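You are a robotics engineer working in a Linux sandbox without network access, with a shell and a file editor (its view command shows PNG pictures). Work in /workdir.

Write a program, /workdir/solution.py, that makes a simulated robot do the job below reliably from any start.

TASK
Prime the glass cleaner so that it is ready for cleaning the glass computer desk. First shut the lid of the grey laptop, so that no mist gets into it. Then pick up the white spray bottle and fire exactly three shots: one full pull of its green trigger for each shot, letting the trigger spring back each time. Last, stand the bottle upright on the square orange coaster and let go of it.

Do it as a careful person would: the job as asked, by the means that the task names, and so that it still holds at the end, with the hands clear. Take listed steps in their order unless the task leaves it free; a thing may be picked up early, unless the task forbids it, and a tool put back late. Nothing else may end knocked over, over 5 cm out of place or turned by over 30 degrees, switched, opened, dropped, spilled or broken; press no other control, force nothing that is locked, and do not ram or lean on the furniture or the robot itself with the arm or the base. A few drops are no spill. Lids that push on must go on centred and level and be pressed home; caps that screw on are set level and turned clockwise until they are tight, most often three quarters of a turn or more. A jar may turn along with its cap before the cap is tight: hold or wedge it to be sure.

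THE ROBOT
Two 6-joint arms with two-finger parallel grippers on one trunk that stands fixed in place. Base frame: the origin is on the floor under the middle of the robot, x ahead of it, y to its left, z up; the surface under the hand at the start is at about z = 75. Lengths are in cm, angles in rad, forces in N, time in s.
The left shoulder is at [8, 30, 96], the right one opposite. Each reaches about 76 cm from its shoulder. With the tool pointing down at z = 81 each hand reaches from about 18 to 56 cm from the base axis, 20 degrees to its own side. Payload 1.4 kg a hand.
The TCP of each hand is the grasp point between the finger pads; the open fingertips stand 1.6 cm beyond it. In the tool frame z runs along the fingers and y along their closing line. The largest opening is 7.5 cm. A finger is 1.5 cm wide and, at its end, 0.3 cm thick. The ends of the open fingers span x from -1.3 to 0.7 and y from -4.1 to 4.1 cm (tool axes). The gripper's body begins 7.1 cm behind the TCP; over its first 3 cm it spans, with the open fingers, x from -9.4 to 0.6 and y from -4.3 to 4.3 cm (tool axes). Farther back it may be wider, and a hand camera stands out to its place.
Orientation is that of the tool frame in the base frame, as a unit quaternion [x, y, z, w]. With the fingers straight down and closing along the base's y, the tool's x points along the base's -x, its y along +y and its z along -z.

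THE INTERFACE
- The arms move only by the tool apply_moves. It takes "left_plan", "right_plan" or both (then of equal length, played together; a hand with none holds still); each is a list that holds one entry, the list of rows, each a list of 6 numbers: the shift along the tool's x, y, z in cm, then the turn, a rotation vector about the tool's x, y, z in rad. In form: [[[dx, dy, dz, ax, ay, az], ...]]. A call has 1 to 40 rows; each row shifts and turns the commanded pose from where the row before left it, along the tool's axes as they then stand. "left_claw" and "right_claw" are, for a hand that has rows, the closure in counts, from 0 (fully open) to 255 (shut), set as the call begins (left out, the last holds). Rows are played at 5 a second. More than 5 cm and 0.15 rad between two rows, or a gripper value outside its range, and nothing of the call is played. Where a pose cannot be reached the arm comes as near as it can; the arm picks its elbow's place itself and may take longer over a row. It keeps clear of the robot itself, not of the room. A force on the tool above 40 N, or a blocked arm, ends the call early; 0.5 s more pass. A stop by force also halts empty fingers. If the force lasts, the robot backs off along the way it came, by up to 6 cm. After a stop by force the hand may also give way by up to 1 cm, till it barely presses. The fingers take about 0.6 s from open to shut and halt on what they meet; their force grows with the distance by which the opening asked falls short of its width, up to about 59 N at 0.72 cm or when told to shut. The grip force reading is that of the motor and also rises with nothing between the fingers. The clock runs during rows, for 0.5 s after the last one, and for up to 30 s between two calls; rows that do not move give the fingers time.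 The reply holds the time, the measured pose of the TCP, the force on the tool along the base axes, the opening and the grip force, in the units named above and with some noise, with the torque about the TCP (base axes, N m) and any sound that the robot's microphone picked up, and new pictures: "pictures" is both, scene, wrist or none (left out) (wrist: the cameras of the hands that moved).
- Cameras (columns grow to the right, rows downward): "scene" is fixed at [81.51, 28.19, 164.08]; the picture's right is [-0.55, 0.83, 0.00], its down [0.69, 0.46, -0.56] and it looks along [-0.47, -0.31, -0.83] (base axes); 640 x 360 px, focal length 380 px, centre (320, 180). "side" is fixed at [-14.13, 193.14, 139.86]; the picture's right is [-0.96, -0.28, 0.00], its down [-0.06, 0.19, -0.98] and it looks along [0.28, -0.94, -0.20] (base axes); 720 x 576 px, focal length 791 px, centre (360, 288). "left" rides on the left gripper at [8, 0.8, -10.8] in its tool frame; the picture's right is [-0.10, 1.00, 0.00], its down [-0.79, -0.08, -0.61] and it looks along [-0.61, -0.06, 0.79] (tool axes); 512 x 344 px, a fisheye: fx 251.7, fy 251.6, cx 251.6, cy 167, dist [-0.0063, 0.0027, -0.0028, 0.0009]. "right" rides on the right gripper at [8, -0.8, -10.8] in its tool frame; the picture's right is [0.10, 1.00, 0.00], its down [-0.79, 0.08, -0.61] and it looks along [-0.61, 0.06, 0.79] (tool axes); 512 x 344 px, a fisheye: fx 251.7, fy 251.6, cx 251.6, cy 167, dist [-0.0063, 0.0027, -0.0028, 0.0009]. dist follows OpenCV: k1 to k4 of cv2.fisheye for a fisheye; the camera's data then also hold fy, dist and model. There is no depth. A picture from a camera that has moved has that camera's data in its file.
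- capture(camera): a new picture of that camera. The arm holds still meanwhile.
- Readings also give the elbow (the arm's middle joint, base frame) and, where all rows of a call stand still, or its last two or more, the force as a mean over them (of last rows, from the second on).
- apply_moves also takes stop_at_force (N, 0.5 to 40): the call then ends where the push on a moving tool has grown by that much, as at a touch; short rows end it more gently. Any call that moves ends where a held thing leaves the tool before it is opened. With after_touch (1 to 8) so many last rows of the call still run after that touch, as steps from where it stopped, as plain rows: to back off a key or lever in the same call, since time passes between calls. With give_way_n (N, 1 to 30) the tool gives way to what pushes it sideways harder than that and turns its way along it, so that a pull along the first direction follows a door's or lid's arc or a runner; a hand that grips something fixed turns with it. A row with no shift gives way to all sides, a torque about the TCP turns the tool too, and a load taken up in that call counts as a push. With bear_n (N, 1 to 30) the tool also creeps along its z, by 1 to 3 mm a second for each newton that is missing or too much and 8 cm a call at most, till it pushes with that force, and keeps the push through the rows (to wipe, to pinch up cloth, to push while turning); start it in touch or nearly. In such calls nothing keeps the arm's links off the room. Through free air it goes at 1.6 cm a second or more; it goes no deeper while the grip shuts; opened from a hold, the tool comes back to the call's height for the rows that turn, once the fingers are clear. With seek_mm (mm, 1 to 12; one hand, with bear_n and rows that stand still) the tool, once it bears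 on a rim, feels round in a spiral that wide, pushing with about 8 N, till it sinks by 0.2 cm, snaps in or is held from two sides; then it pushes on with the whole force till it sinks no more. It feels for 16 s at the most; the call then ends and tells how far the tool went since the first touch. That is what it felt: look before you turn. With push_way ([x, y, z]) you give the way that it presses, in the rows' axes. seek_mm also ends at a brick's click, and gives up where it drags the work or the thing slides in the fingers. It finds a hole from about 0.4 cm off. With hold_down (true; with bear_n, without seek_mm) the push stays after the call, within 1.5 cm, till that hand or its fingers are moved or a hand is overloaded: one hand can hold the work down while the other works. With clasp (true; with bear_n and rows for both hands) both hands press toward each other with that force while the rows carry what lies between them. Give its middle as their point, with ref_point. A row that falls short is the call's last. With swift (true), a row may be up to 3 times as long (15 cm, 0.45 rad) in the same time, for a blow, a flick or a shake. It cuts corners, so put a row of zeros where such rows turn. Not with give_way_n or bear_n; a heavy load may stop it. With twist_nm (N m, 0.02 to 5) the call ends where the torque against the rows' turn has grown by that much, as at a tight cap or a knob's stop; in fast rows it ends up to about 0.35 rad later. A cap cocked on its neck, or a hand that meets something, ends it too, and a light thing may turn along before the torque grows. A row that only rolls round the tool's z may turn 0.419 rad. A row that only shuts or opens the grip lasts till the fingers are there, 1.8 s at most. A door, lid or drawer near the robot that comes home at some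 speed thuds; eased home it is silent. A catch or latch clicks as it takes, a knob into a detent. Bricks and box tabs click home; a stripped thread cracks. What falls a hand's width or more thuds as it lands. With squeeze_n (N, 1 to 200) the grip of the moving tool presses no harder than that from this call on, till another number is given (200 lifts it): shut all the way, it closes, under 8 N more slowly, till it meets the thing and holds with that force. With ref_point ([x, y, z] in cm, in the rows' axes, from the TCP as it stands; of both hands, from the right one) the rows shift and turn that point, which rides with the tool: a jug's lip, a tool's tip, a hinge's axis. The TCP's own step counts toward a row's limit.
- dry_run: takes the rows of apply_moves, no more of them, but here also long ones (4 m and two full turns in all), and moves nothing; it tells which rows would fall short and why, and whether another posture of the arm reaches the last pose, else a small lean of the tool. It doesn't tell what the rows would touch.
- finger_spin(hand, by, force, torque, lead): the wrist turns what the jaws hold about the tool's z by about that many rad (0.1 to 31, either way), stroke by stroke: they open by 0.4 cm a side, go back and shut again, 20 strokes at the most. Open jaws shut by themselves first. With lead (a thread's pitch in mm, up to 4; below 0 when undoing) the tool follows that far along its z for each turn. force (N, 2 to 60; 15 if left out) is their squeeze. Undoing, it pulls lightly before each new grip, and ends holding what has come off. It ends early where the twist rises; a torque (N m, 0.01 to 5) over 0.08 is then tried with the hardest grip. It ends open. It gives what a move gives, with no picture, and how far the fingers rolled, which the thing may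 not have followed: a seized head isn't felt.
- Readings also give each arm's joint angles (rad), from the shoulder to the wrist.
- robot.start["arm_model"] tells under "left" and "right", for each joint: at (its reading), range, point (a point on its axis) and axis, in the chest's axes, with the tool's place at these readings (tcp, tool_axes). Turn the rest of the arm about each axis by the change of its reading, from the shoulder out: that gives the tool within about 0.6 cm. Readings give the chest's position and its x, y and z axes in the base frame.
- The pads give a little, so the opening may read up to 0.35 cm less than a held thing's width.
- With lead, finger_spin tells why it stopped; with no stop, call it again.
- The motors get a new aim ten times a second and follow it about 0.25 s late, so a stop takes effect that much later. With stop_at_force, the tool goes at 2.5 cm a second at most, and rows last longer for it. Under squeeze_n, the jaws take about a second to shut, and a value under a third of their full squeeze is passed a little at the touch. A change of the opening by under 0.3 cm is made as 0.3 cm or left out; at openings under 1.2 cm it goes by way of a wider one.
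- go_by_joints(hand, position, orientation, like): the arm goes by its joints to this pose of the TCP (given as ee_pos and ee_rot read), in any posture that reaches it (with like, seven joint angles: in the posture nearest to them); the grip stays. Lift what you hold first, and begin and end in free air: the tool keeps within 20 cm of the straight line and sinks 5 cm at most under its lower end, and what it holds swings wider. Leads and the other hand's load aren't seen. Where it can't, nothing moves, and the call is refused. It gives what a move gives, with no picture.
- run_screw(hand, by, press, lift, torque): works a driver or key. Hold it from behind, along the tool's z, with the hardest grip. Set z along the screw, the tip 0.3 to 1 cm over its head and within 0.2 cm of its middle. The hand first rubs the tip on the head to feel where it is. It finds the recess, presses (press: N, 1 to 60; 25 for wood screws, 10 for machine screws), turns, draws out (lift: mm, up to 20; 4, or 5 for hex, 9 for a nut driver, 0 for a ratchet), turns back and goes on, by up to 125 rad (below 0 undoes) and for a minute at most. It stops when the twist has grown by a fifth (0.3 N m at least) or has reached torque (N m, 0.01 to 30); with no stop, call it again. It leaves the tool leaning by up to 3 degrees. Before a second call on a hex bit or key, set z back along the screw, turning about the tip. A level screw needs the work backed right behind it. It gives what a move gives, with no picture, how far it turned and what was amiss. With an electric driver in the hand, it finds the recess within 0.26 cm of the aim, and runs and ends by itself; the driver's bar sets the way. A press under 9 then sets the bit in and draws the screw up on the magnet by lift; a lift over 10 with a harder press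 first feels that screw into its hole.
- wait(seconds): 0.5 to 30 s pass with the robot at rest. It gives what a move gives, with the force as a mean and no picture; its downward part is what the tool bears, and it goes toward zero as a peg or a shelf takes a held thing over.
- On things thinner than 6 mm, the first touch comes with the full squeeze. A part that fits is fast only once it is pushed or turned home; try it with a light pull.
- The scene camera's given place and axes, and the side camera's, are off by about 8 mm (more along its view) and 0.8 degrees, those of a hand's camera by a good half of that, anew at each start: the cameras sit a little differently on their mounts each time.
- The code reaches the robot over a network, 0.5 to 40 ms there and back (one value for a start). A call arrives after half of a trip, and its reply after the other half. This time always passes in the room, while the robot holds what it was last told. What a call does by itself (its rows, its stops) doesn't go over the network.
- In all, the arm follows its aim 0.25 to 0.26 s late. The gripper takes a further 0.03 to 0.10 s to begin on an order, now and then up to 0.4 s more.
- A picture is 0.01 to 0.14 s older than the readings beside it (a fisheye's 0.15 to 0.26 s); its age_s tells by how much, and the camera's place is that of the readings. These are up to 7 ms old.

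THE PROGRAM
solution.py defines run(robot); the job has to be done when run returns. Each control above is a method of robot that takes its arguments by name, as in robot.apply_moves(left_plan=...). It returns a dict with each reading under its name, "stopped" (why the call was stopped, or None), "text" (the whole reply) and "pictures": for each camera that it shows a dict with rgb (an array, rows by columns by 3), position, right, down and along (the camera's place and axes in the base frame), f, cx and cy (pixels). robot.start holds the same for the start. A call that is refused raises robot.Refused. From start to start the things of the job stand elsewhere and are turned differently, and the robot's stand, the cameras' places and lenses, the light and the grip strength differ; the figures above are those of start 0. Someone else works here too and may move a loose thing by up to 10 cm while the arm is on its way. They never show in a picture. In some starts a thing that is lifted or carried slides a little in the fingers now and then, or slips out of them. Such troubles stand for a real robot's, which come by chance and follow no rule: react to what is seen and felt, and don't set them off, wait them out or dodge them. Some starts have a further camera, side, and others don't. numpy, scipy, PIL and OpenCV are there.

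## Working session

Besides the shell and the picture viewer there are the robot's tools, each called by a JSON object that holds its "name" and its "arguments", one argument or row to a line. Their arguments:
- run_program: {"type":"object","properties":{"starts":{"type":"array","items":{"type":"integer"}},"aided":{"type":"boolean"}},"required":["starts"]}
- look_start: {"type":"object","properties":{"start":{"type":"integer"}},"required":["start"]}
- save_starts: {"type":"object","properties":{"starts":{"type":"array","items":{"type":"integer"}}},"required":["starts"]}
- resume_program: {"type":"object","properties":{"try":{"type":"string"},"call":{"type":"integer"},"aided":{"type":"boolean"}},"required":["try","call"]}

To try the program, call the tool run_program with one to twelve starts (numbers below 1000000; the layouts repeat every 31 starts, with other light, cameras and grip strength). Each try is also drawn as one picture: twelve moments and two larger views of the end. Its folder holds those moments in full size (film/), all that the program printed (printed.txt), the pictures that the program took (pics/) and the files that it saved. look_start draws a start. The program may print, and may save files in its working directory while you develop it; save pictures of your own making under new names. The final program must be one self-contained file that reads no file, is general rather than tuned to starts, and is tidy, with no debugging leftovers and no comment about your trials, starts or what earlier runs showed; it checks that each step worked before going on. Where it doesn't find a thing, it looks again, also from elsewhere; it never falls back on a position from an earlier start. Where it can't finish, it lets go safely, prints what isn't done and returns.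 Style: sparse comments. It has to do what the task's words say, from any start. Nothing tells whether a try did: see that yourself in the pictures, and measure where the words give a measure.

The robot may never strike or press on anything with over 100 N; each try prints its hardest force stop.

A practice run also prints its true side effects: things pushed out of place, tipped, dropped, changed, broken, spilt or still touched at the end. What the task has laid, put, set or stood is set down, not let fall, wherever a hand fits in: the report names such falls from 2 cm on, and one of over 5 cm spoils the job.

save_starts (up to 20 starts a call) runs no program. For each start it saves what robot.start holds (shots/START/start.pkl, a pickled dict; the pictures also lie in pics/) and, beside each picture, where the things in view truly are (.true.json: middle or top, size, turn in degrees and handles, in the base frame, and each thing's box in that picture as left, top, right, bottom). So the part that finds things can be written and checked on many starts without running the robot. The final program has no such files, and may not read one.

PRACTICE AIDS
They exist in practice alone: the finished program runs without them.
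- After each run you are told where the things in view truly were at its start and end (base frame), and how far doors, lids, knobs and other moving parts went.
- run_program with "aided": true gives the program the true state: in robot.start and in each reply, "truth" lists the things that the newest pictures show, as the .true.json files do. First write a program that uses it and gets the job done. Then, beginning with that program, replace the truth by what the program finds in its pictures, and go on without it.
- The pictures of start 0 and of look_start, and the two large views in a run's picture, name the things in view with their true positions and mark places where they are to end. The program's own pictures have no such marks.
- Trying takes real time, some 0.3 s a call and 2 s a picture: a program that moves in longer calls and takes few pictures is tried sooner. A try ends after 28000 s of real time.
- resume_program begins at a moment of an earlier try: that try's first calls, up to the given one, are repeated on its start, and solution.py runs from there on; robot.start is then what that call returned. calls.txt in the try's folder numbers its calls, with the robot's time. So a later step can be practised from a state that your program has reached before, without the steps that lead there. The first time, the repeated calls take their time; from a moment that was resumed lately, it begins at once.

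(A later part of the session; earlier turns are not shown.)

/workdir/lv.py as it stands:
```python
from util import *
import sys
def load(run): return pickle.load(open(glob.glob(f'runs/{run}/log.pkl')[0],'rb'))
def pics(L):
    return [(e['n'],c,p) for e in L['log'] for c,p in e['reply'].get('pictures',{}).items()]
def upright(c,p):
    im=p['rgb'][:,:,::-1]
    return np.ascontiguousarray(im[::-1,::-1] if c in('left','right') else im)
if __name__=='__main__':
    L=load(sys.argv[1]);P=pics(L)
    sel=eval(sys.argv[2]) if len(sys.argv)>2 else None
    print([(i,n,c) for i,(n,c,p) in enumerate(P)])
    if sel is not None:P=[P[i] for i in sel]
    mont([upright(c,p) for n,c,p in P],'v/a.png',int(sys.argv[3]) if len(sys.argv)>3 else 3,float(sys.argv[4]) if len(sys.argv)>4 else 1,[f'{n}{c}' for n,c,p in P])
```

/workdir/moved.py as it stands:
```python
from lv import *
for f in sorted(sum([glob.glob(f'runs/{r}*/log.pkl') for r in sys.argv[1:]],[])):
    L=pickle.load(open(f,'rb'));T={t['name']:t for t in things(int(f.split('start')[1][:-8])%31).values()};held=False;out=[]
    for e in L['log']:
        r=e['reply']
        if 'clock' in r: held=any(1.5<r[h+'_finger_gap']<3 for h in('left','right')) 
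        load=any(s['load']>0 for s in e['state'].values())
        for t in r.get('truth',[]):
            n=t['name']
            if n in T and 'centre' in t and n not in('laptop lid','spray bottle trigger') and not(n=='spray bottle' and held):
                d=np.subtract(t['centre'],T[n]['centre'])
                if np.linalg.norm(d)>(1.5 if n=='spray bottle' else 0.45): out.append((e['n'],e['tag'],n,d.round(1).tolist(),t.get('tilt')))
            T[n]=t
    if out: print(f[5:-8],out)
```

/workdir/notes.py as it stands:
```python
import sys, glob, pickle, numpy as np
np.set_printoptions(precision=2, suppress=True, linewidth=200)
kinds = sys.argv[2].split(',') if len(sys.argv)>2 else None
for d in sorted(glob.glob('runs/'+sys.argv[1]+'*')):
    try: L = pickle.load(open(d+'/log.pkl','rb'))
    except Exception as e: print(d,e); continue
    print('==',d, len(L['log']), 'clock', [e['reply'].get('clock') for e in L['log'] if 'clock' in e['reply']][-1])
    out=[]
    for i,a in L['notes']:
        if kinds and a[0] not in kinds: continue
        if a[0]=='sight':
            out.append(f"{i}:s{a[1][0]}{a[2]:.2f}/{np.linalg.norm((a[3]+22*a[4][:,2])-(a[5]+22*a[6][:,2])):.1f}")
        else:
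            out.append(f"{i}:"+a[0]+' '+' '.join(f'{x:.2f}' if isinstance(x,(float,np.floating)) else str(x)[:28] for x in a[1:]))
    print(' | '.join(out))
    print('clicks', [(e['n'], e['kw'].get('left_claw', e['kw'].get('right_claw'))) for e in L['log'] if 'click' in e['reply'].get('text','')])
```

{"name": "run_program", "arguments": {
  "starts": [1023,1024,1026,1027,1029,1032,1033,1034,1036,1037,1039,1042],
  "aided": true
}}

```text
start 1023: the program ran to its end; ended at 283 s after 166 calls; force stops 0; side effects: none; picture: runs/017_start1023/film.png
truly, at the start (base frame, cm): laptop lid middle [69.7, 14.7, 90.0], turned to 60.0 degrees (shut 0.0, open 115.0); spray bottle middle [39.7, -14.6, 88.5], turned -11.0 degrees; spray bottle trigger middle [36.1, -13.8, 97.5], turned to -0.0 degrees (shut 0.0, open 20.0); band coaster middle [41.5, 6.4, 75.2], turned -130.0 degrees; keyboard middle [34.0, 24.5, 66.9], turned -89.0 degrees; keyboard tray middle [36.8, 18.0, 65.2], slid to 21.0 (shut 0.0, open 24.0); laptop middle [64.0, 14.7, 78.9], turned -90.0 degrees; laptop stand middle [63.0, 14.5, 76.5], turned -90.0 degrees; desk sign middle [58.5, 51.0, 78.1], turned -94.0 degrees; computer mouse middle [32.5, -5.5, 67.5], turned -70.0 degrees; monitor middle [63.0, -51.0, 96.2], turned -137.0 degrees; note block middle [66.0, -11.0, 77.0], turned -93.0 degrees; mobile phone middle [69.0, -13.0, 79.4], turned -75.0 degrees; computer middle [76.5, 47.5, 88.1], turned 0.0 degrees; headphones middle [76.5, 48.0, 104.4], turned -20.0 degrees
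truly, at the end (base frame, cm): laptop lid middle [64.0, 14.7, 80.3], turned to -0.0 degrees (shut 0.0, open 115.0); spray bottle middle [41.9, 6.7, 88.9], turned 169.0 degrees; spray bottle trigger middle [45.5, 6.0, 97.9], turned to -0.0 degrees (shut 0.0, open 20.0); band coaster middle [41.5, 6.4, 75.2], turned -130.0 degrees; monitor middle [63.0, -51.0, 96.2], turned -137.0 degrees; monitor power button middle [43.5, -66.8, 84.6], slid to -0.0 (shut 0.0, open 0.2); desk sign middle [58.5, 51.0, 78.1], turned -94.0 degrees
truly, parts that move: laptop lid turns from 0 (shut) to 115 (open) degrees: 60 at the start, -0 to 60 on the way, -0 at the end; spray bottle trigger turns from 0 (shut) to 20 (open) degrees: -0 at the start, -0 to 20 on the way, -0 at the end; keyboard tray slides from 0 (shut) to 240 (open) mm: 210 at the start, 210 to 210 on the way, 210 at the end; monitor power button slides from 0 (shut) to 2 (open) mm: -0 at the start, -0 to -0 on the way, -0 at the end; computer disc tray slides from 0 (shut) to 135 (open) mm: 0 at the start, 0 to 0 on the way, 0 at the end; computer power button slides from 0 (shut) to 2 (open) mm: -0 at the start, -0 to -0 on the way, -0 at the end; computer eject button slides from 0 (shut) to 2 (open) mm: -0 at the start, -0 to -0 on the way, -0 at the end
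Done.

start 1024: the program ran to its end; ended at 270 s after 153 calls; force stops 0; side effects: none; picture: runs/017_start1024/film.png
truly, at the start (base frame, cm): laptop lid middle [69.7, 14.7, 90.0], turned to 60.0 degrees (shut 0.0, open 115.0); spray bottle middle [39.0, -4.0, 88.5], turned -61.0 degrees; spray bottle trigger middle [37.2, -0.8, 97.5], turned to -0.0 degrees (shut 0.0, open 20.0); band coaster middle [40.0, 14.8, 75.2], turned 107.0 degrees; keyboard middle [34.0, 24.5, 66.9], turned -89.0 degrees; keyboard tray middle [36.8, 18.0, 65.2], slid to 21.0 (shut 0.0, open 24.0); desk sign middle [58.5, 51.0, 78.1], turned -94.0 degrees; laptop middle [64.0, 14.7, 78.9], turned -90.0 degrees; laptop stand middle [63.0, 14.5, 76.5], turned -90.0 degrees; monitor middle [63.0, -51.0, 96.2], turned -137.0 degrees; computer mouse middle [32.5, -5.5, 67.5], turned -70.0 degrees; note block middle [66.0, -11.0, 77.0], turned -93.0 degrees; mobile phone middle [69.0, -13.0, 79.4], turned -75.0 degrees; monitor power button middle [43.5, -66.8, 84.6], slid to -0.0 (shut 0.0, open 0.2); computer disc tray middle [76.5, 37.5, 95.3], slid to 0.0 (shut 0.0, open 13.5); computer middle [76.5, 47.5, 88.1], turned 0.0 degrees
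truly, at the end (base frame, cm): laptop lid middle [64.0, 14.7, 80.3], turned to -0.0 degrees (shut 0.0, open 115.0); spray bottle middle [40.5, 15.6, 88.9], turned -122.0 degrees; spray bottle trigger middle [42.4, 18.7, 97.9], turned to -0.0 degrees (shut 0.0, open 20.0); band coaster middle [40.0, 14.8, 75.2], turned 107.0 degrees; monitor middle [63.0, -51.0, 96.2], turned -137.0 degrees; monitor power button middle [43.5, -66.8, 84.6], slid to -0.0 (shut 0.0, open 0.2)
truly, parts that move: laptop lid turns from 0 (shut) to 115 (open) degrees: 60 at the start, -0 to 60 on the way, -0 at the end; spray bottle trigger turns from 0 (shut) to 20 (open) degrees: -0 at the start, -0 to 20 on the way, -0 at the end; keyboard tray slides from 0 (shut) to 240 (open) mm: 210 at the start, 210 to 210 on the way, 210 at the end; monitor power button slides from 0 (shut) to 2 (open) mm: -0 at the start, -0 to -0 on the way, -0 at the end; computer disc tray slides from 0 (shut) to 135 (open) mm: 0 at the start, 0 to 0 on the way, 0 at the end; computer eject button slides from 0 (shut) to 2 (open) mm: -0 at the start, -0 to -0 on the way, -0 at the end
Done.

start 1026: the program ran to its end; ended at 205 s after 115 calls; force stops 0; side effects: none; picture: runs/017_start1026/film.png
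truly, at the start (base frame, cm): laptop lid middle [69.7, 14.7, 90.0], turned to 60.0 degrees (shut 0.0, open 115.0); spray bottle middle [42.7, -16.4, 88.5], turned -162.0 degrees; spray bottle trigger middle [46.2, -15.3, 97.5], turned to -0.0 degrees (shut 0.0, open 20.0); band coaster middle [41.4, 8.9, 75.2], turned -49.0 degrees; keyboard middle [34.0, 24.5, 66.9], turned -89.0 degrees; keyboard tray middle [36.8, 18.0, 65.2], slid to 21.0 (shut 0.0, open 24.0); laptop middle [64.0, 14.7, 78.9], turned -90.0 degrees; laptop stand middle [63.0, 14.5, 76.5], turned -90.0 degrees; desk sign middle [58.5, 51.0, 78.1], turned -94.0 degrees; computer mouse middle [32.5, -5.5, 67.5], turned -70.0 degrees; monitor middle [63.0, -51.0, 96.2], turned -137.0 degrees; note block middle [66.0, -11.0, 77.0], turned -93.0 degrees; mobile phone middle [69.0, -13.0, 79.4], turned -75.0 degrees; monitor power button middle [43.5, -66.8, 84.6], slid to -0.0 (shut 0.0, open 0.2); computer disc tray middle [76.5, 37.5, 95.3], slid to 0.0 (shut 0.0, open 13.5); computer middle [76.5, 47.5, 88.1], turned 0.0 degrees
truly, at the end (base frame, cm): laptop lid middle [64.0, 14.7, 80.3], turned to -0.0 degrees (shut 0.0, open 115.0); spray bottle middle [41.2, 8.8, 88.9], turned -132.0 degrees; spray bottle trigger middle [43.7, 11.5, 97.9], turned to -0.0 degrees (shut 0.0, open 20.0); band coaster middle [41.4, 8.9, 75.2], turned -49.0 degrees; monitor middle [63.0, -51.0, 96.2], turned -137.0 degrees; monitor power button middle [43.5, -66.8, 84.6], slid to -0.0 (shut 0.0, open 0.2); desk sign middle [58.5, 51.0, 78.1], turned -94.0 degrees
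truly, parts that move: laptop lid turns from 0 (shut) to 115 (open) degrees: 60 at the start, -0 to 60 on the way, -0 at the end; spray bottle trigger turns from 0 (shut) to 20 (open) degrees: -0 at the start, -0 to 20 on the way, -0 at the end; keyboard tray slides from 0 (shut) to 240 (open) mm: 210 at the start, 210 to 210 on the way, 210 at the end; monitor power button slides from 0 (shut) to 2 (open) mm: -0 at the start, -0 to -0 on the way, -0 at the end; computer disc tray slides from 0 (shut) to 135 (open) mm: 0 at the start, 0 to 0 on the way, 0 at the end; computer eject button slides from 0 (shut) to 2 (open) mm: -0 at the start, -0 to -0 on the way, -0 at the end
Done.

start 1027: the program ran to its end; ended at 268 s after 147 calls; force stops 0; side effects: none; picture: runs/017_start1027/film.png
truly, at the start (base frame, cm): laptop lid middle [64.7, 14.7, 90.0], turned to 60.0 degrees (shut 0.0, open 115.0); spray bottle middle [36.7, -17.6, 88.5], turned -5.0 degrees; spray bottle trigger middle [33.0, -17.3, 97.5], turned to -0.0 degrees (shut 0.0, open 20.0); band coaster middle [36.5, 4.0, 75.2], turned -82.0 degrees; keyboard middle [29.0, 24.5, 66.9], turned -89.0 degrees; laptop middle [59.0, 14.7, 78.9], turned -90.0 degrees; laptop stand middle [58.0, 14.5, 76.5], turned -90.0 degrees; keyboard tray middle [31.8, 18.0, 65.2], slid to 21.0 (shut 0.0, open 24.0); desk sign middle [53.5, 51.0, 78.1], turned -94.0 degrees; monitor middle [58.0, -51.0, 96.2], turned -137.0 degrees; note block middle [61.0, -11.0, 77.0], turned -93.0 degrees; mobile phone middle [64.0, -13.0, 79.4], turned -75.0 degrees; computer mouse middle [27.5, -5.5, 67.5], turned -70.0 degrees; computer middle [71.5, 47.5, 88.1], turned 0.0 degrees; headphones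 middle [71.5, 48.0, 104.4], turned -20.0 degrees
truly, at the end (base frame, cm): laptop lid middle [59.1, 14.7, 80.3], turned to -0.0 degrees (shut 0.0, open 115.0); spray bottle middle [37.3, 3.4, 88.9], turned 133.0 degrees; spray bottle trigger middle [39.7, 0.7, 97.9], turned to -0.0 degrees (shut 0.0, open 20.0); band coaster middle [36.5, 4.0, 75.2], turned -82.0 degrees; monitor middle [58.0, -51.0, 96.2], turned -137.0 degrees; monitor power button middle [38.5, -66.8, 84.6], slid to -0.0 (shut 0.0, open 0.2); desk sign middle [53.5, 51.0, 78.1], turned -94.0 degrees; headphones middle [71.5, 48.0, 104.4], turned -20.0 degrees; computer disc tray middle [71.5, 37.5, 95.3], slid to 0.0 (shut 0.0, open 13.5); keyboard middle [29.0, 24.5, 66.9], turned -89.0 degrees
truly, parts that move: laptop lid turns from 0 (shut) to 115 (open) degrees: 60 at the start, -0 to 60 on the way, -0 at the end; spray bottle trigger turns from 0 (shut) to 20 (open) degrees: -0 at the start, -0 to 20 on the way, -0 at the end; keyboard tray slides from 0 (shut) to 240 (open) mm: 210 at the start, 210 to 210 on the way, 210 at the end; looper clear footswitch slides from 0 (shut) to 4 (open) mm: -0 at the start, -0 to -0 on the way, -0 at the end; monitor power button slides from 0 (shut) to 2 (open) mm: -0 at the start, -0 to -0 on the way, -0 at the end; computer disc tray slides from 0 (shut) to 135 (open) mm: 0 at the start, 0 to 0 on the way, 0 at the end; computer power button slides from 0 (shut) to 2 (open) mm: -0 at the start, -0 to -0 on the way, -0 at the end; computer eject button slides from 0 (shut) to 2 (open) mm: -0 at the start, -0 to -0 on the way, -0 at the end
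Done.

start 1029: the program ran to its end; ended at 667 s after 434 calls; force stops 0; side effects: none; picture: runs/017_start1029/film.png
truly, at the start (base frame, cm): laptop lid middle [74.7, 9.7, 90.0], turned to 60.0 degrees (shut 0.0, open 115.0); spray bottle middle [48.1, -17.6, 88.5], turned -61.0 degrees; spray bottle trigger middle [46.3, -14.4, 97.5], turned to -0.0 degrees (shut 0.0, open 20.0); band coaster middle [46.0, 0.3, 75.2], turned 52.0 degrees; keyboard middle [39.0, 19.5, 66.9], turned -89.0 degrees; computer mouse middle [37.5, -10.5, 67.5], turned -70.0 degrees; keyboard tray middle [41.8, 13.0, 65.2], slid to 21.0 (shut 0.0, open 24.0); desk sign middle [63.5, 46.0, 78.1], turned -94.0 degrees; note block middle [71.0, -16.0, 77.0], turned -93.0 degrees; laptop stand middle [68.0, 9.5, 76.5], turned -90.0 degrees; laptop middle [69.0, 9.7, 78.9], turned -90.0 degrees; mobile phone middle [74.0, -18.0, 79.4], turned -75.0 degrees; monitor middle [68.0, -56.0, 96.2], turned -137.0 degrees; computer middle [81.5, 42.5, 88.1], turned 0.0 degrees
truly, at the end (base frame, cm): laptop lid middle [69.0, 9.7, 80.3], turned to -0.0 degrees (shut 0.0, open 115.0); spray bottle middle [46.0, -0.9, 88.9], turned -140.0 degrees; spray bottle trigger middle [48.8, 1.4, 97.9], turned to -0.0 degrees (shut 0.0, open 20.0); band coaster middle [46.0, -0.8, 75.2], turned 56.0 degrees; monitor middle [68.0, -56.0, 96.2], turned -137.0 degrees; monitor power button middle [48.5, -71.8, 84.6], slid to -0.0 (shut 0.0, open 0.2); glasses case middle [5.0, -58.0, 76.9], turned -90.0 degrees
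truly, parts that move: laptop lid turns from 0 (shut) to 115 (open) degrees: 60 at the start, -0 to 60 on the way, -0 at the end; spray bottle trigger turns from 0 (shut) to 20 (open) degrees: -0 at the start, -0 to 20 on the way, -0 at the end; keyboard tray slides from 0 (shut) to 240 (open) mm: 210 at the start, 210 to 210 on the way, 210 at the end; looper clear footswitch slides from 0 (shut) to 4 (open) mm: -0 at the start, -0 to -0 on the way, -0 at the end; monitor power button slides from 0 (shut) to 2 (open) mm: -0 at the start, -0 to -0 on the way, -0 at the end; computer disc tray slides from 0 (shut) to 135 (open) mm: 0 at the start, 0 to 0 on the way, 0 at the end; computer power button slides from 0 (shut) to 2 (open) mm: -0 at the start, -0 to -0 on the way, -0 at the end; computer eject button slides from 0 (shut) to 2 (open) mm: -0 at the start, -0 to -0 on the way, -0 at the end
   # 23 ['heard: thud'] None []
   # 113 [] stopped in row 9 (right hand): the held thing left the tool; the commanded pose is now the measured one []
Setback: the right arm stopped early (stopped in row 9 (right hand): the held thing left the tool; the commanded pose is now the measured one).
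Setback: the right arm cannot reach [ 46.  12. 103.].
Setback: the right arm cannot reach [ 46.  12. 103.].
Setback: the right arm cannot reach [ 46.  12. 103.].
Setback: the right arm cannot reach [ 46.  12. 103.].
   # 251 [] stopped in row 9 (right hand): the held thing left the tool; the commanded pose is now the measured one []
Setback: the right arm stopped early (stopped in row 9 (right hand): the held thing left the tool; the commanded pose is now the measured one).
   # 332 [] None ["left hand out of reach, approached as far as the arm can: row 1 (row 1: the arm can't take that pose from this posture; short by 0.0 cm and 0.087 rad)"]
Setback: the left arm stopped early (out of reach).
Done.

start 1032: the program ran to its end; ended at 218 s after 125 calls; force stops 0; side effects: none; picture: runs/017_start1032/film.png
truly, at the start (base frame, cm): laptop lid middle [64.7, 14.7, 90.0], turned to 60.0 degrees (shut 0.0, open 115.0); spray bottle middle [33.8, -8.1, 88.5], turned 85.0 degrees; spray bottle trigger middle [33.5, -11.8, 97.5], turned to -0.0 degrees (shut 0.0, open 20.0); band coaster middle [35.8, 8.9, 75.2], turned -66.0 degrees; keyboard middle [29.0, 24.5, 66.9], turned -89.0 degrees; laptop middle [59.0, 14.7, 78.9], turned -90.0 degrees; laptop stand middle [58.0, 14.5, 76.5], turned -90.0 degrees; keyboard tray middle [31.8, 18.0, 65.2], slid to 21.0 (shut 0.0, open 24.0); desk sign middle [53.5, 51.0, 78.1], turned -94.0 degrees; monitor middle [58.0, -51.0, 96.2], turned -137.0 degrees; note block middle [61.0, -11.0, 77.0], turned -93.0 degrees; mobile phone middle [64.0, -13.0, 79.4], turned -75.0 degrees; computer disc tray middle [71.5, 37.5, 95.3], slid to 0.0 (shut 0.0, open 13.5); computer mouse middle [27.5, -5.5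, 67.5], turned -70.0 degrees; computer middle [71.5, 47.5, 88.1], turned 0.0 degrees; headphones middle [71.5, 48.0, 104.4], turned -20.0 degrees
truly, at the end (base frame, cm): laptop lid middle [59.1, 14.7, 80.3], turned to -0.0 degrees (shut 0.0, open 115.0); spray bottle middle [36.2, 8.5, 88.9], turned 139.0 degrees; spray bottle trigger middle [39.0, 6.1, 97.9], turned to -0.0 degrees (shut 0.0, open 20.0); band coaster middle [35.8, 8.9, 75.2], turned -66.0 degrees; monitor middle [58.0, -51.0, 96.2], turned -137.0 degrees; monitor power button middle [38.5, -66.8, 84.6], slid to -0.0 (shut 0.0, open 0.2); desk sign middle [53.5, 51.0, 78.1], turned -94.0 degrees; headphones middle [71.5, 48.0, 104.4], turned -20.0 degrees; computer disc tray middle [71.5, 37.5, 95.3], slid to 0.0 (shut 0.0, open 13.5); keyboard middle [29.0, 24.5, 66.9], turned -89.0 degrees
truly, parts that move: laptop lid turns from 0 (shut) to 115 (open) degrees: 60 at the start, -0 to 60 on the way, -0 at the end; spray bottle trigger turns from 0 (shut) to 20 (open) degrees: -0 at the start, -0 to 20 on the way, -0 at the end; keyboard tray slides from 0 (shut) to 240 (open) mm: 210 at the start, 210 to 210 on the way, 210 at the end; computer disc tray slides from 0 (shut) to 135 (open) mm: 0 at the start, 0 to 0 on the way, 0 at the end; monitor power button slides from 0 (shut) to 2 (open) mm: -0 at the start, -0 to -0 on the way, -0 at the end; computer power button slides from 0 (shut) to 2 (open) mm: -0 at the start, -0 to -0 on the way, -0 at the end
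Done.

start 1033: the program ran to its end; ended at 231 s after 137 calls; force stops 0; side effects: none; picture: runs/017_start1033/film.png
truly, at the start (base frame, cm): laptop lid middle [74.7, 14.7, 90.0], turned to 60.0 degrees (shut 0.0, open 115.0); spray bottle middle [49.9, -8.5, 88.5], turned -99.0 degrees; spray bottle trigger middle [50.5, -4.8, 97.5], turned to -0.0 degrees (shut 0.0, open 20.0); band coaster middle [45.6, 6.3, 75.2], turned -1.0 degrees; keyboard middle [39.0, 24.5, 66.9], turned -89.0 degrees; keyboard tray middle [41.8, 18.0, 65.2], slid to 21.0 (shut 0.0, open 24.0); computer mouse middle [37.5, -5.5, 67.5], turned -70.0 degrees; desk sign middle [63.5, 51.0, 78.1], turned -94.0 degrees; laptop stand middle [68.0, 14.5, 76.5], turned -90.0 degrees; laptop middle [69.0, 14.7, 78.9], turned -90.0 degrees; monitor middle [68.0, -51.0, 96.2], turned -137.0 degrees; monitor power button middle [48.5, -66.8, 84.6], slid to -0.0 (shut 0.0, open 0.2); note block middle [71.0, -11.0, 77.0], turned -93.0 degrees; mobile phone middle [74.0, -13.0, 79.4], turned -75.0 degrees; computer disc tray middle [81.5, 37.5, 95.3], slid to 0.0 (shut 0.0, open 13.5); glasses case middle [5.0, -53.0, 76.9], turned -90.0 degrees
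truly, at the end (base frame, cm): laptop lid middle [69.0, 14.7, 80.3], turned to -0.0 degrees (shut 0.0, open 115.0); spray bottle middle [46.6, 6.5, 88.9], turned -132.0 degrees; spray bottle trigger middle [49.0, 9.2, 97.9], turned to -0.0 degrees (shut 0.0, open 20.0); band coaster middle [45.6, 6.4, 75.2], turned -1.0 degrees; monitor power button middle [48.5, -66.8, 84.6], slid to -0.0 (shut 0.0, open 0.2); monitor middle [68.0, -51.0, 96.2], turned -137.0 degrees; glasses case middle [5.0, -53.0, 76.9], turned -90.0 degrees
truly, parts that move: laptop lid turns from 0 (shut) to 115 (open) degrees: 60 at the start, -0 to 60 on the way, -0 at the end; spray bottle trigger turns from 0 (shut) to 20 (open) degrees: -0 at the start, -0 to 20 on the way, -0 at the end; keyboard tray slides from 0 (shut) to 240 (open) mm: 210 at the start, 210 to 210 on the way, 210 at the end; monitor power button slides from 0 (shut) to 2 (open) mm: -0 at the start, -0 to -0 on the way, -0 at the end; computer disc tray slides from 0 (shut) to 135 (open) mm: 0 at the start, 0 to 0 on the way, 0 at the end
   # 23 ['heard: thud'] None []
Done.

start 1034: the program ran to its end; ended at 219 s after 124 calls; force stops 0; side effects: none; picture: runs/017_start1034/film.png
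truly, at the start (base frame, cm): laptop lid middle [69.7, 9.7, 90.0], turned to 60.0 degrees (shut 0.0, open 115.0); spray bottle middle [42.4, -9.1, 88.5], turned 91.0 degrees; spray bottle trigger middle [42.4, -12.7, 97.5], turned to -0.0 degrees (shut 0.0, open 20.0); band coaster middle [39.7, 3.4, 75.2], turned 80.0 degrees; keyboard middle [34.0, 19.5, 66.9], turned -89.0 degrees; desk sign middle [58.5, 46.0, 78.1], turned -94.0 degrees; keyboard tray middle [36.8, 13.0, 65.2], slid to 21.0 (shut 0.0, open 24.0); computer mouse middle [32.5, -10.5, 67.5], turned -70.0 degrees; note block middle [66.0, -16.0, 77.0], turned -93.0 degrees; mobile phone middle [69.0, -18.0, 79.4], turned -75.0 degrees; laptop middle [64.0, 9.7, 78.9], turned -90.0 degrees; laptop stand middle [63.0, 9.5, 76.5], turned -90.0 degrees; monitor middle [63.0, -56.0, 96.2], turned -137.0 degrees; computer middle [76.5, 42.5, 88.1], turned 0.0 degrees; headphones middle [76.5, 43.0, 104.4], turned -20.0 degrees
truly, at the end (base frame, cm): laptop lid middle [64.1, 9.7, 80.3], turned to -0.0 degrees (shut 0.0, open 115.0); spray bottle middle [39.5, 3.4, 88.9], turned 143.0 degrees; spray bottle trigger middle [42.4, 1.2, 97.9], turned to -0.0 degrees (shut 0.0, open 20.0); band coaster middle [39.7, 3.4, 75.2], turned 80.0 degrees; monitor middle [63.0, -56.0, 96.2], turned -137.0 degrees; monitor power button middle [43.5, -71.8, 84.6], slid to -0.0 (shut 0.0, open 0.2); desk sign middle [58.5, 46.0, 78.1], turned -94.0 degrees
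truly, parts that move: laptop lid turns from 0 (shut) to 115 (open) degrees: 60 at the start, -0 to 60 on the way, -0 at the end; spray bottle trigger turns from 0 (shut) to 20 (open) degrees: -0 at the start, -0 to 20 on the way, -0 at the end; keyboard tray slides from 0 (shut) to 240 (open) mm: 210 at the start, 210 to 210 on the way, 210 at the end; looper clear footswitch slides from 0 (shut) to 4 (open) mm: -0 at the start, -0 to -0 on the way, -0 at the end; monitor power button slides from 0 (shut) to 2 (open) mm: -0 at the start, -0 to -0 on the way, -0 at the end; computer disc tray slides from 0 (shut) to 135 (open) mm: 0 at the start, 0 to 0 on the way, 0 at the end; computer power button slides from 0 (shut) to 2 (open) mm: -0 at the start, -0 to -0 on the way, -0 at the end; computer eject button slides from 0 (shut) to 2 (open) mm: -0 at the start, -0 to -0 on the way, -0 at the end
Done.

start 1036: the program ran to its end; ended at 222 s after 136 calls; force stops 0; side effects: none; picture: runs/017_start1036/film.png
truly, at the start (base frame, cm): laptop lid middle [74.7, 14.7, 90.0], turned to 60.0 degrees (shut 0.0, open 115.0); spray bottle middle [52.1, -15.2, 88.5], turned -177.0 degrees; spray bottle trigger middle [55.8, -15.0, 97.5], turned to -0.0 degrees (shut 0.0, open 20.0); band coaster middle [45.4, 4.9, 75.2], turned -157.0 degrees; keyboard middle [39.0, 24.5, 66.9], turned -89.0 degrees; keyboard tray middle [41.8, 18.0, 65.2], slid to 21.0 (shut 0.0, open 24.0); computer mouse middle [37.5, -5.5, 67.5], turned -70.0 degrees; desk sign middle [63.5, 51.0, 78.1], turned -94.0 degrees; laptop stand middle [68.0, 14.5, 76.5], turned -90.0 degrees; laptop middle [69.0, 14.7, 78.9], turned -90.0 degrees; monitor middle [68.0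, -51.0, 96.2], turned -137.0 degrees; note block middle [71.0, -11.0, 77.0], turned -93.0 degrees; monitor power button middle [48.5, -66.8, 84.6], slid to -0.0 (shut 0.0, open 0.2); mobile phone middle [74.0, -13.0, 79.4], turned -75.0 degrees; glasses case middle [5.0, -53.0, 76.9], turned -90.0 degrees
truly, at the end (base frame, cm): laptop lid middle [69.0, 14.7, 80.3], turned to -0.0 degrees (shut 0.0, open 115.0); spray bottle middle [45.9, 5.5, 88.9], turned -142.0 degrees; spray bottle trigger middle [48.8, 7.7, 97.9], turned to -0.0 degrees (shut 0.0, open 20.0); band coaster middle [45.4, 4.9, 75.2], turned -157.0 degrees; monitor power button middle [48.5, -66.8, 84.6], slid to -0.0 (shut 0.0, open 0.2); monitor middle [68.0, -51.0, 96.2], turned -137.0 degrees; glasses case middle [5.0, -53.0, 76.9], turned -90.0 degrees
truly, parts that move: laptop lid turns from 0 (shut) to 115 (open) degrees: 60 at the start, -0 to 60 on the way, -0 at the end; spray bottle trigger turns from 0 (shut) to 20 (open) degrees: -0 at the start, -0 to 20 on the way, -0 at the end; keyboard tray slides from 0 (shut) to 240 (open) mm: 210 at the start, 210 to 210 on the way, 210 at the end; monitor power button slides from 0 (shut) to 2 (open) mm: -0 at the start, -0 to -0 on the way, -0 at the end; computer disc tray slides from 0 (shut) to 135 (open) mm: 0 at the start, 0 to 0 on the way, 0 at the end
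Done.

start 1037: the program ran to its end; ended at 200 s after 113 calls; force stops 0; side effects: none; picture: runs/017_start1037/film.png
truly, at the start (base frame, cm): laptop lid middle [64.7, 9.7, 90.0], turned to 60.0 degrees (shut 0.0, open 115.0); spray bottle middle [42.2, -23.3, 88.5], turned -176.0 degrees; spray bottle trigger middle [45.9, -23.0, 97.5], turned to -0.0 degrees (shut 0.0, open 20.0); band coaster middle [37.3, -11.1, 75.2], turned 1.0 degrees; desk sign middle [53.5, 46.0, 78.1], turned -94.0 degrees; keyboard middle [29.0, 19.5, 66.9], turned -89.0 degrees; computer mouse middle [27.5, -10.5, 67.5], turned -70.0 degrees; laptop middle [59.0, 9.7, 78.9], turned -90.0 degrees; keyboard tray middle [31.8, 13.0, 65.2], slid to 21.0 (shut 0.0, open 24.0); laptop stand middle [58.0, 9.5, 76.5], turned -90.0 degrees; computer middle [71.5, 42.5, 88.1], turned 0.0 degrees; note block middle [61.0, -16.0, 77.0], turned -93.0 degrees; headphones middle [71.5, 43.0, 104.4], turned -20.0 degrees; mobile phone middle [64.0, -18.0, 79.4], turned -75.0 degrees; monitor middle [58.0, -56.0, 96.2], turned -137.0 degrees
truly, at the end (base frame, cm): laptop lid middle [59.1, 9.7, 80.3], turned to -0.0 degrees (shut 0.0, open 115.0); spray bottle middle [37.7, -11.4, 88.9], turned -150.0 degrees; spray bottle trigger middle [40.8, -9.5, 97.9], turned to -0.0 degrees (shut 0.0, open 20.0); band coaster middle [37.3, -11.1, 75.2], turned 1.0 degrees; monitor middle [58.0, -56.0, 96.2], turned -137.0 degrees; desk sign middle [53.5, 46.0, 78.1], turned -94.0 degrees; monitor power button middle [38.5, -71.8, 84.6], slid to -0.0 (shut 0.0, open 0.2); headphones middle [71.5, 43.0, 104.4], turned -20.0 degrees
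truly, parts that move: laptop lid turns from 0 (shut) to 115 (open) degrees: 60 at the start, -0 to 60 on the way, -0 at the end; spray bottle trigger turns from 0 (shut) to 20 (open) degrees: -0 at the start, -0 to 20 on the way, -0 at the end; keyboard tray slides from 0 (shut) to 240 (open) mm: 210 at the start, 210 to 210 on the way, 210 at the end; looper clear footswitch slides from 0 (shut) to 4 (open) mm: -0 at the start, -0 to -0 on the way, -0 at the end; monitor power button slides from 0 (shut) to 2 (open) mm: -0 at the start, -0 to -0 on the way, -0 at the end; computer disc tray slides from 0 (shut) to 135 (open) mm: 0 at the start, 0 to 0 on the way, 0 at the end
Done.

start 1039: the program ran to its end; ended at 402 s after 252 calls; force stops 0; side effects: none; picture: runs/017_start1039/film.png
truly, at the start (base frame, cm): laptop lid middle [69.7, 14.7, 90.0], turned to 60.0 degrees (shut 0.0, open 115.0); spray bottle middle [44.9, -17.1, 88.5], turned -47.0 degrees; spray bottle trigger middle [42.4, -14.4, 97.5], turned to -0.0 degrees (shut 0.0, open 20.0); band coaster middle [40.6, -1.3, 75.2], turned 109.0 degrees; keyboard middle [34.0, 24.5, 66.9], turned -89.0 degrees; keyboard tray middle [36.8, 18.0, 65.2], slid to 21.0 (shut 0.0, open 24.0); laptop middle [64.0, 14.7, 78.9], turned -90.0 degrees; laptop stand middle [63.0, 14.5, 76.5], turned -90.0 degrees; desk sign middle [58.5, 51.0, 78.1], turned -94.0 degrees; monitor middle [63.0, -51.0, 96.2], turned -137.0 degrees; computer mouse middle [32.5, -5.5, 67.5], turned -70.0 degrees; note block middle [66.0, -11.0, 77.0], turned -93.0 degrees; mobile phone middle [69.0, -13.0, 79.4], turned -75.0 degrees; computer disc tray middle [76.5, 37.5, 95.3], slid to 0.0 (shut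 0.0, open 13.5); computer middle [76.5, 47.5, 88.1], turned 0.0 degrees; headphones middle [76.5, 48.0, 104.4], turned -20.0 degrees
truly, at the end (base frame, cm): laptop lid middle [64.1, 14.7, 80.3], turned to -0.0 degrees (shut 0.0, open 115.0); spray bottle middle [40.4, -1.4, 88.9], turned -140.0 degrees; spray bottle trigger middle [43.2, 1.0, 97.9], turned to -0.0 degrees (shut 0.0, open 20.0); band coaster middle [40.7, -1.2, 75.2], turned 109.0 degrees; monitor middle [63.0, -51.0, 96.2], turned -137.0 degrees; monitor power button middle [43.5, -66.8, 84.6], slid to -0.0 (shut 0.0, open 0.2); desk sign middle [58.5, 51.0, 78.1], turned -94.0 degrees
truly, parts that move: laptop lid turns from 0 (shut) to 115 (open) degrees: 60 at the start, -0 to 60 on the way, -0 at the end; spray bottle trigger turns from 0 (shut) to 20 (open) degrees: -0 at the start, -0 to 20 on the way, -0 at the end; keyboard tray slides from 0 (shut) to 240 (open) mm: 210 at the start, 210 to 210 on the way, 210 at the end; computer disc tray slides from 0 (shut) to 135 (open) mm: 0 at the start, 0 to 0 on the way, 0 at the end; monitor power button slides from 0 (shut) to 2 (open) mm: -0 at the start, -0 to -0 on the way, -0 at the end
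   # 22 ['heard: thud'] None []
   # 52 [] stopped in row 9 (left hand): the held thing left the tool; the commanded pose is now the measured one []
Setback: the left arm stopped early (stopped in row 9 (left hand): the held thing left the tool; the commanded pose is now the measured one).
Setback: the bottle does not stand in the middle of the coaster.
Done.

start 1042: the program ran to its end; ended at 265 s after 154 calls; force stops 0; side effects: none; picture: runs/017_start1042/film.png
truly, at the start (base frame, cm): laptop lid middle [74.7, 9.7, 90.0], turned to 60.0 degrees (shut 0.0, open 115.0); spray bottle middle [44.8, -5.9, 88.5], turned -107.0 degrees; spray bottle trigger middle [45.8, -2.4, 97.5], turned to -0.0 degrees (shut 0.0, open 20.0); band coaster middle [45.8, 13.1, 75.2], turned -113.0 degrees; keyboard middle [39.0, 19.5, 66.9], turned -89.0 degrees; computer mouse middle [37.5, -10.5, 67.5], turned -70.0 degrees; keyboard tray middle [41.8, 13.0, 65.2], slid to 21.0 (shut 0.0, open 24.0); desk sign middle [63.5, 46.0, 78.1], turned -94.0 degrees; note block middle [71.0, -16.0, 77.0], turned -93.0 degrees; laptop stand middle [68.0, 9.5, 76.5], turned -90.0 degrees; laptop middle [69.0, 9.7, 78.9], turned -90.0 degrees; mobile phone middle [74.0, -18.0, 79.4], turned -75.0 degrees; monitor middle [68.0, -56.0, 96.2], turned -137.0 degrees; computer disc tray middle [81.5, 32.5, 95.3], slid to 0.0 (shut 0.0, open 13.5); monitor power button middle [48.5, -71.8, 84.6], slid to -0.0 (shut 0.0, open 0.2); computer middle [81.5, 42.5, 88.1], turned 0.0 degrees
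truly, at the end (base frame, cm): laptop lid middle [69.0, 9.7, 80.3], turned to -0.0 degrees (shut 0.0, open 115.0); spray bottle middle [46.1, 13.4, 88.9], turned -134.0 degrees; spray bottle trigger middle [48.6, 16.1, 97.9], turned to -0.0 degrees (shut 0.0, open 20.0); band coaster middle [45.8, 13.1, 75.2], turned -113.0 degrees; monitor middle [68.0, -56.0, 96.2], turned -137.0 degrees; glasses case middle [5.0, -58.0, 76.9], turned -90.0 degrees; monitor power button middle [48.5, -71.8, 84.6], slid to -0.0 (shut 0.0, open 0.2)
truly, parts that move: laptop lid turns from 0 (shut) to 115 (open) degrees: 60 at the start, -0 to 60 on the way, -0 at the end; spray bottle trigger turns from 0 (shut) to 20 (open) degrees: -0 at the start, -0 to 20 on the way, -0 at the end; keyboard tray slides from 0 (shut) to 240 (open) mm: 210 at the start, 210 to 210 on the way, 210 at the end; computer disc tray slides from 0 (shut) to 135 (open) mm: 0 at the start, 0 to 0 on the way, 0 at the end; monitor power button slides from 0 (shut) to 2 (open) mm: -0 at the start, -0 to -0 on the way, -0 at the end; looper clear footswitch slides from 0 (shut) to 4 (open) mm: -0 at the start, -0 to -0 on the way, -0 at the end; computer power button slides from 0 (shut) to 2 (open) mm: -0 at the start, -0 to -0 on the way, -0 at the end; computer eject button slides from 0 (shut) to 2 (open) mm: -0 at the start, -0 to -0 on the way, -0 at the end
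Setback: I do not see the bottle where it was.
Done.
```

```bash
cd /workdir && python notes.py 017_start1029 | cut -c1-5000; python notes.py 017_start1039 | cut -c1-3000;  python notes.py 017_start1042 | cut -c1-2000; python moved.py 017
```

```text
== runs/017_start1029 434 clock 666.9
13:find open laptop 0.55 | 25:lid [-17.22  -0.29   1.22] | 33:shut 0.11 | 36:find bottle standing on the desk 0.74 | 37:find coaster 0.96 | 37:grasp -1.00 right 0.40 left | 40:sl0.55/3.1 | 43:sl0.53/1.4 | 46:sl0.45/0.3 | 57:sl0.41/0.7 | 59:sl0.46/0.5 | 64:sl0.45/0.1 | 64:slid [-0.01 -0.04  0.08] | 69:sl0.41/0.1 | 69:slid [-0.01  0.02 -0.05] | 74:down 0.11 | 80:find bottle standing on the desk 0.86 | 81:find coaster 0.96 | 81:grasp 0.40 right 0.35 left | 84:sr0.63/0.6 | 87:sr0.67/0.3 | 90:sr0.70/0.1 | 101:sr0.69/0.3 | 110:sr0.68/0.1 | 112:sr0.65/0.0 | 121:find bottle standing on the desk 0.83 | 122:find coaster 0.97 | 122:grasp 0.40 right 0.40 left | 125:sr0.65/0.7 | 128:sr0.73/0.1 | 131:sr0.70/0.2 | 134:sr0.68/0.1 | 136:sr0.68/0.2 | 140:down 0.23 | 146:find bottle standing on the desk 0.83 | 147:find coaster 0.97 | 147:grasp 0.40 right 0.40 left | 150:sr0.64/0.7 | 153:sr0.73/0.1 | 156:sr0.69/0.3 | 165:sr0.68/0.3 | 167:sr0.68/0.1 | 171:down 0.18 | 177:find bottle standing on the desk 0.83 | 178:find coaster 0.97 | 178:grasp 0.40 right 0.40 left | 181:sr0.64/0.7 | 184:sr0.74/0.2 | 187:sr0.69/0.3 | 190:sr0.69/0.1 | 192:sr0.69/0.2 | 196:down 0.15 | 202:find bottle standing on the desk 0.83 | 203:find coaster 0.97 | 203:grasp 0.40 right 0.40 left | 206:sr0.62/0.6 | 209:sr0.72/0.2 | 212:sr0.69/0.3 | 215:sr0.69/0.1 | 217:sr0.68/0.2 | 221:down 0.27 | 227:find bottle standing on the desk 0.83 | 228:find coaster 0.97 | 228:grasp 0.40 right 0.40 left | 231:sr0.62/0.8 | 234:sr0.75/0.1 | 243:sr0.70/0.1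 | 248:sr0.65/0.1 | 250:sr0.67/0.1 | 259:find bottle standing on the desk 0.81 | 260:find coaster 0.96 | 260:grasp 0.40 right 0.40 left | 263:sr0.63/0.8 | 266:sr0.74/0.1 | 277:sr0.73/0.1 | 280:sr0.70/0.2 | 282:sr0.66/0.2 | 289:sr0.65/0.1 | 289:slid [-0.02 -0.04  0.03] | 295:sr0.59/1.3 | 295:slid [ 0.34  0.2  -1.28] | 298:sl0.39/2.2 | 301:sl0.45/0.5 | 306:sl0.42/0.6 | 317:sl0.44/0.2 | 322:sl0.38/0.2 | 322:pinch [0.27 0.2  0.11] | 323:gap 4.21 | 325:sl0.41/0.3 | 325:pinch [ 0.81  0.07 -0.1 ] | 330:sl0.37/0.1 | 330:pinch [ 0.17 -0.07  0.19] | 331:gap 4.86 | 344:down -0.22 | 350:find bottle standing on the desk 0.75 | 351:find coaster 0.93 | 351:grasp 0.40 right -1.00 right | 354:sr0.74/1.4 | 357:sr0.54/0.7 | 360:sr0.55/0.1 | 363:sr0.55/0.1 | 365:sr0.58/0.3 | 370:sr0.57/0.1 | 370:slid [-0.04  0.02  0.08] | 375:sr0.54/0.1 | 375:slid [-0.11 -0.02 -0.01] | 378:sl0.39/2.6 | 389:sl0.45/0.8 | 394:sl0.42/0.6 | 405:sl0.46/0.4 | 408:sl0.37/0.4 | 408:pinch [-0.12  0.26  0.4 ] | 409:gap 4.94 | 415:miss 0.66 0.95 [-0.01 14.94 -0.  ] 0.29 | 415:find bottle and the coaster toget 1.33 | 420:sr0.65/0.1 | 420:slid [ 0.14 -0.03  0.02] | 421:miss 0.76 0.95 [ 0.47 -0.08 -0.  ] 0.34 | 421:find bottle and the coaster toget 1.52 | 426:down 0.43 | 432:miss 0.84 0.93 [0.31 0.25 0.  ] 0.66 | 432:find bottle and the coaster toget 1.55
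clicks [(323, 255), (331, 255), (409, 255)]
== runs/017_start1039 252 clock 402.1
13:find open laptop 0.58 | 25:lid [-17.48  -0.11   2.39] | 33:shut 0.08 | 36:find bottle standing on the desk 0.77 | 37:find coaster 0.94 | 37:grasp -1.00 right 0.40 left | 40:sl0.46/1.7 | 43:sl0.52/1.7 | 46:sl0.55/0.4 | 49:sl0.54/0.3 | 51:sl0.56/0.1 | 60:find bottle standing on the desk 0.79 | 61:find coaster 0.96 | 61:grasp -1.00 right 0.40 left | 64:sl0.49/1.6 | 67:sl0.52/1.6 | 72:sl0.53/0.3 | 75:sl0.54/0.3 | 77:sl0.56/0.2 | 84:sl0.56/0.1 | 84:slid [0.01 0.1  0.09] | 89:sl0.50/0.2 | 89:slid [-0.08 -0.09 -0.1 ] | 94:down -1.14 | 96:down -0.02 | 102:find bottle standing on the desk 0.86 | 103:find coaster 0.87 | 103:grasp 0.40 right 0.40 left | 106:sr0.58/2.3 | 109:sr0.67/1.0 | 116:sr0.67/0.5 | 121:sr0.65/0.3 | 123:sr0.66/0.0 | 128:sr0.67/0.0 | 128:slid [ 0.02  0.01 -0.01] | 134:sr0.52/0.4 | 134:slid [ 0.34  0.1  -0.13] | 137:sl0.48/2.1 | 140:sl0.40/0.8 | 149:sl0.45/0.6 | 154:sl0.50/0.3 | 159:sl0.39/0.5 | 159:pinch [-0.06  0.43 -0.12] | 160:gap 4.92 | 162:sl0.39/0.4 | 162:pinch [-0.    0.04  0.11] | 163:gap 4.96 | 165:sl0.42/0.1 | 165:pinch [-0.06  0.01  0.14] | 166:gap 5.03 | 172:miss 0.68 0.95 [ 0.97 17.3  -0.  ] 3.93 | 172:find bottle and the coaster toget 1.36 | 177:sr0.47/0.6 | 177:slid [-0.28 -0.06 -0.55] | 178:miss 0.66 0.93 [-0.99 -1.38 -0.  ] 3.09 | 178:find bottle and the coaster toget 1.32 | 182:sr0.48/0.1 | 182:slid [-0.02 -0.06  0.01] | 183:miss 0.62 0.94 [-0.46 -1.43 -0.  ] 1.94 | 183:find bottle and the coaster toget 1.25 | 186:sr0.47/0.1 | 186:slid [-0.04  0.06  0.01] | 187:miss 0.60 0.95 [ 0.01 -0.06 -0.  ] 2.07 | 187:find bottle and the coaster toget 1.21 | 192:down 0.95 | 198:miss 0.82 0.94 [ 0.83  2.54 -0.  ] 0.64 | 198:find bottle and the coaster toget 1.56 | 201:find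 bottle standing on the desk 0.82 | 202:find coaster 0.93 | 202:grasp 0.40 right -1.00 right | 205:sr0.60/1.6 | 208:sr0.57/1.8 | 211:sr0.57/0.2 | 214:sr0.57/0.2 | 216:sr0.55/0.0 | 219:sr0.55/0.1 | 219:slid [ 0.    0.08 -0.02] | 222:miss 0.74 0.96 [ 1.89  3.07 -0.  ] 1.90 | 222:find bottle and the coaster toget 1.49 | 232:sr0.51/0.1 | 232:slid [-0.09  0.04  0.03] | 233:miss 0.83 0.92 [-0.42 -0.67 -0.  ] 0.70 | 233:find bottle and the coaster toget 1.54 | 238:sr0.51/0.1 | 238:slid [-0.02 -0.11 -0.06] | 239:miss 0.81 0.95 [-0.14  0.18 -0.  ] 0.69 | 239:find bottle and the coaster toget 1.58 | 244:down -0.18 | 250:miss 0.86 0.89 [0.5  0.36 0.  ] 0.67 | 250:find bottle and the coaster toget 1.48
clicks [(160, 255), (163, 255), (166, 255)]
== runs/017_start1042 154 clock 264.5
13:find open laptop 0.51 | 25:lid [-17.41  -0.26   2.1 ] | 33:shut 0.09 | 36:find bottle standing on the desk 0.91 | 37:find coaster 0.97 | 37:grasp 0.40 right 0.22 left | 40:sr0.61/0.9 | 43:sr0.66/0.8 | 46:sr0.67/0.2 | 49:sr0.62/0.1 | 51:sr0.63/0.1 | 54:sr0.14/3.3 | 55:sr0.14/3.3 | 61:down 3.09 | 67:find bottle standing on the desk 0.90 | 68:find coaster 0.97 | 68:grasp 0.40 right 0.28 left | 71:sr0.62/0.8 | 74:sr0.61/0.7 | 77:sr0.61/0.2 | 80:sr0.62/0.2 | 82:sr0.62/0.1 | 87:sr0.64/0.2 | 87:slid [ 0.08 -0.03  0.14] | 92:sr0.51/0.5 | 92:slid [ 0.4   0.12 -0.21] | 95:sl0.45/1.2 | 98:sl0.52/0.4 | 103:sl0.50/0.5 | 112:sl0.52/0.3 | 117:sl0.39/0.2 | 117:pinch [0.1  0.27 0.04] | 118:gap 4.76 | 120:sl0.41/0.3 | 120:pinch [0.23 0.02 0.1 ] | 121:gap 4.73 | 123:sl0.40/0.1 | 123:pinch [0.33 0.02 0.07] | 124:gap 4.24 | 130:miss 0.81 0.97 [ 0.88 19.77 -0.  ] 2.03 | 130:find bottle and the coaster toget 1.61 | 135:sr0.57/0.6 | 135:slid [-0.32 -0.05 -0.47] | 136:miss 0.85 0.94 [ 0.6   1.41 -0.  ] 0.70 | 136:find bottle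 and the coaster toget 1.57 | 140:sr0.57/0.1 | 140:slid [ 0.03 -0.08  0.07] | 141:miss 0.83 0.96 [-0.08  0.07 -0.  ] 0.51 | 141:find bottle and the coaster toget 1.59 | 146:down 0.35 | 152:miss 0.86 0.88 [-0.09 -0.34  0.  ] 0.31 | 152:find bottle and the coaster toget 1.46
clicks [(118, 255), (121, 255), (124, 255)]
017_start1029 [(113, 'take', 'spray bottle', [-1.1, -1.8, 0.0], 1), (251, 'take', 'band coaster', [0.0, -0.7, 0.0], 0)]
```

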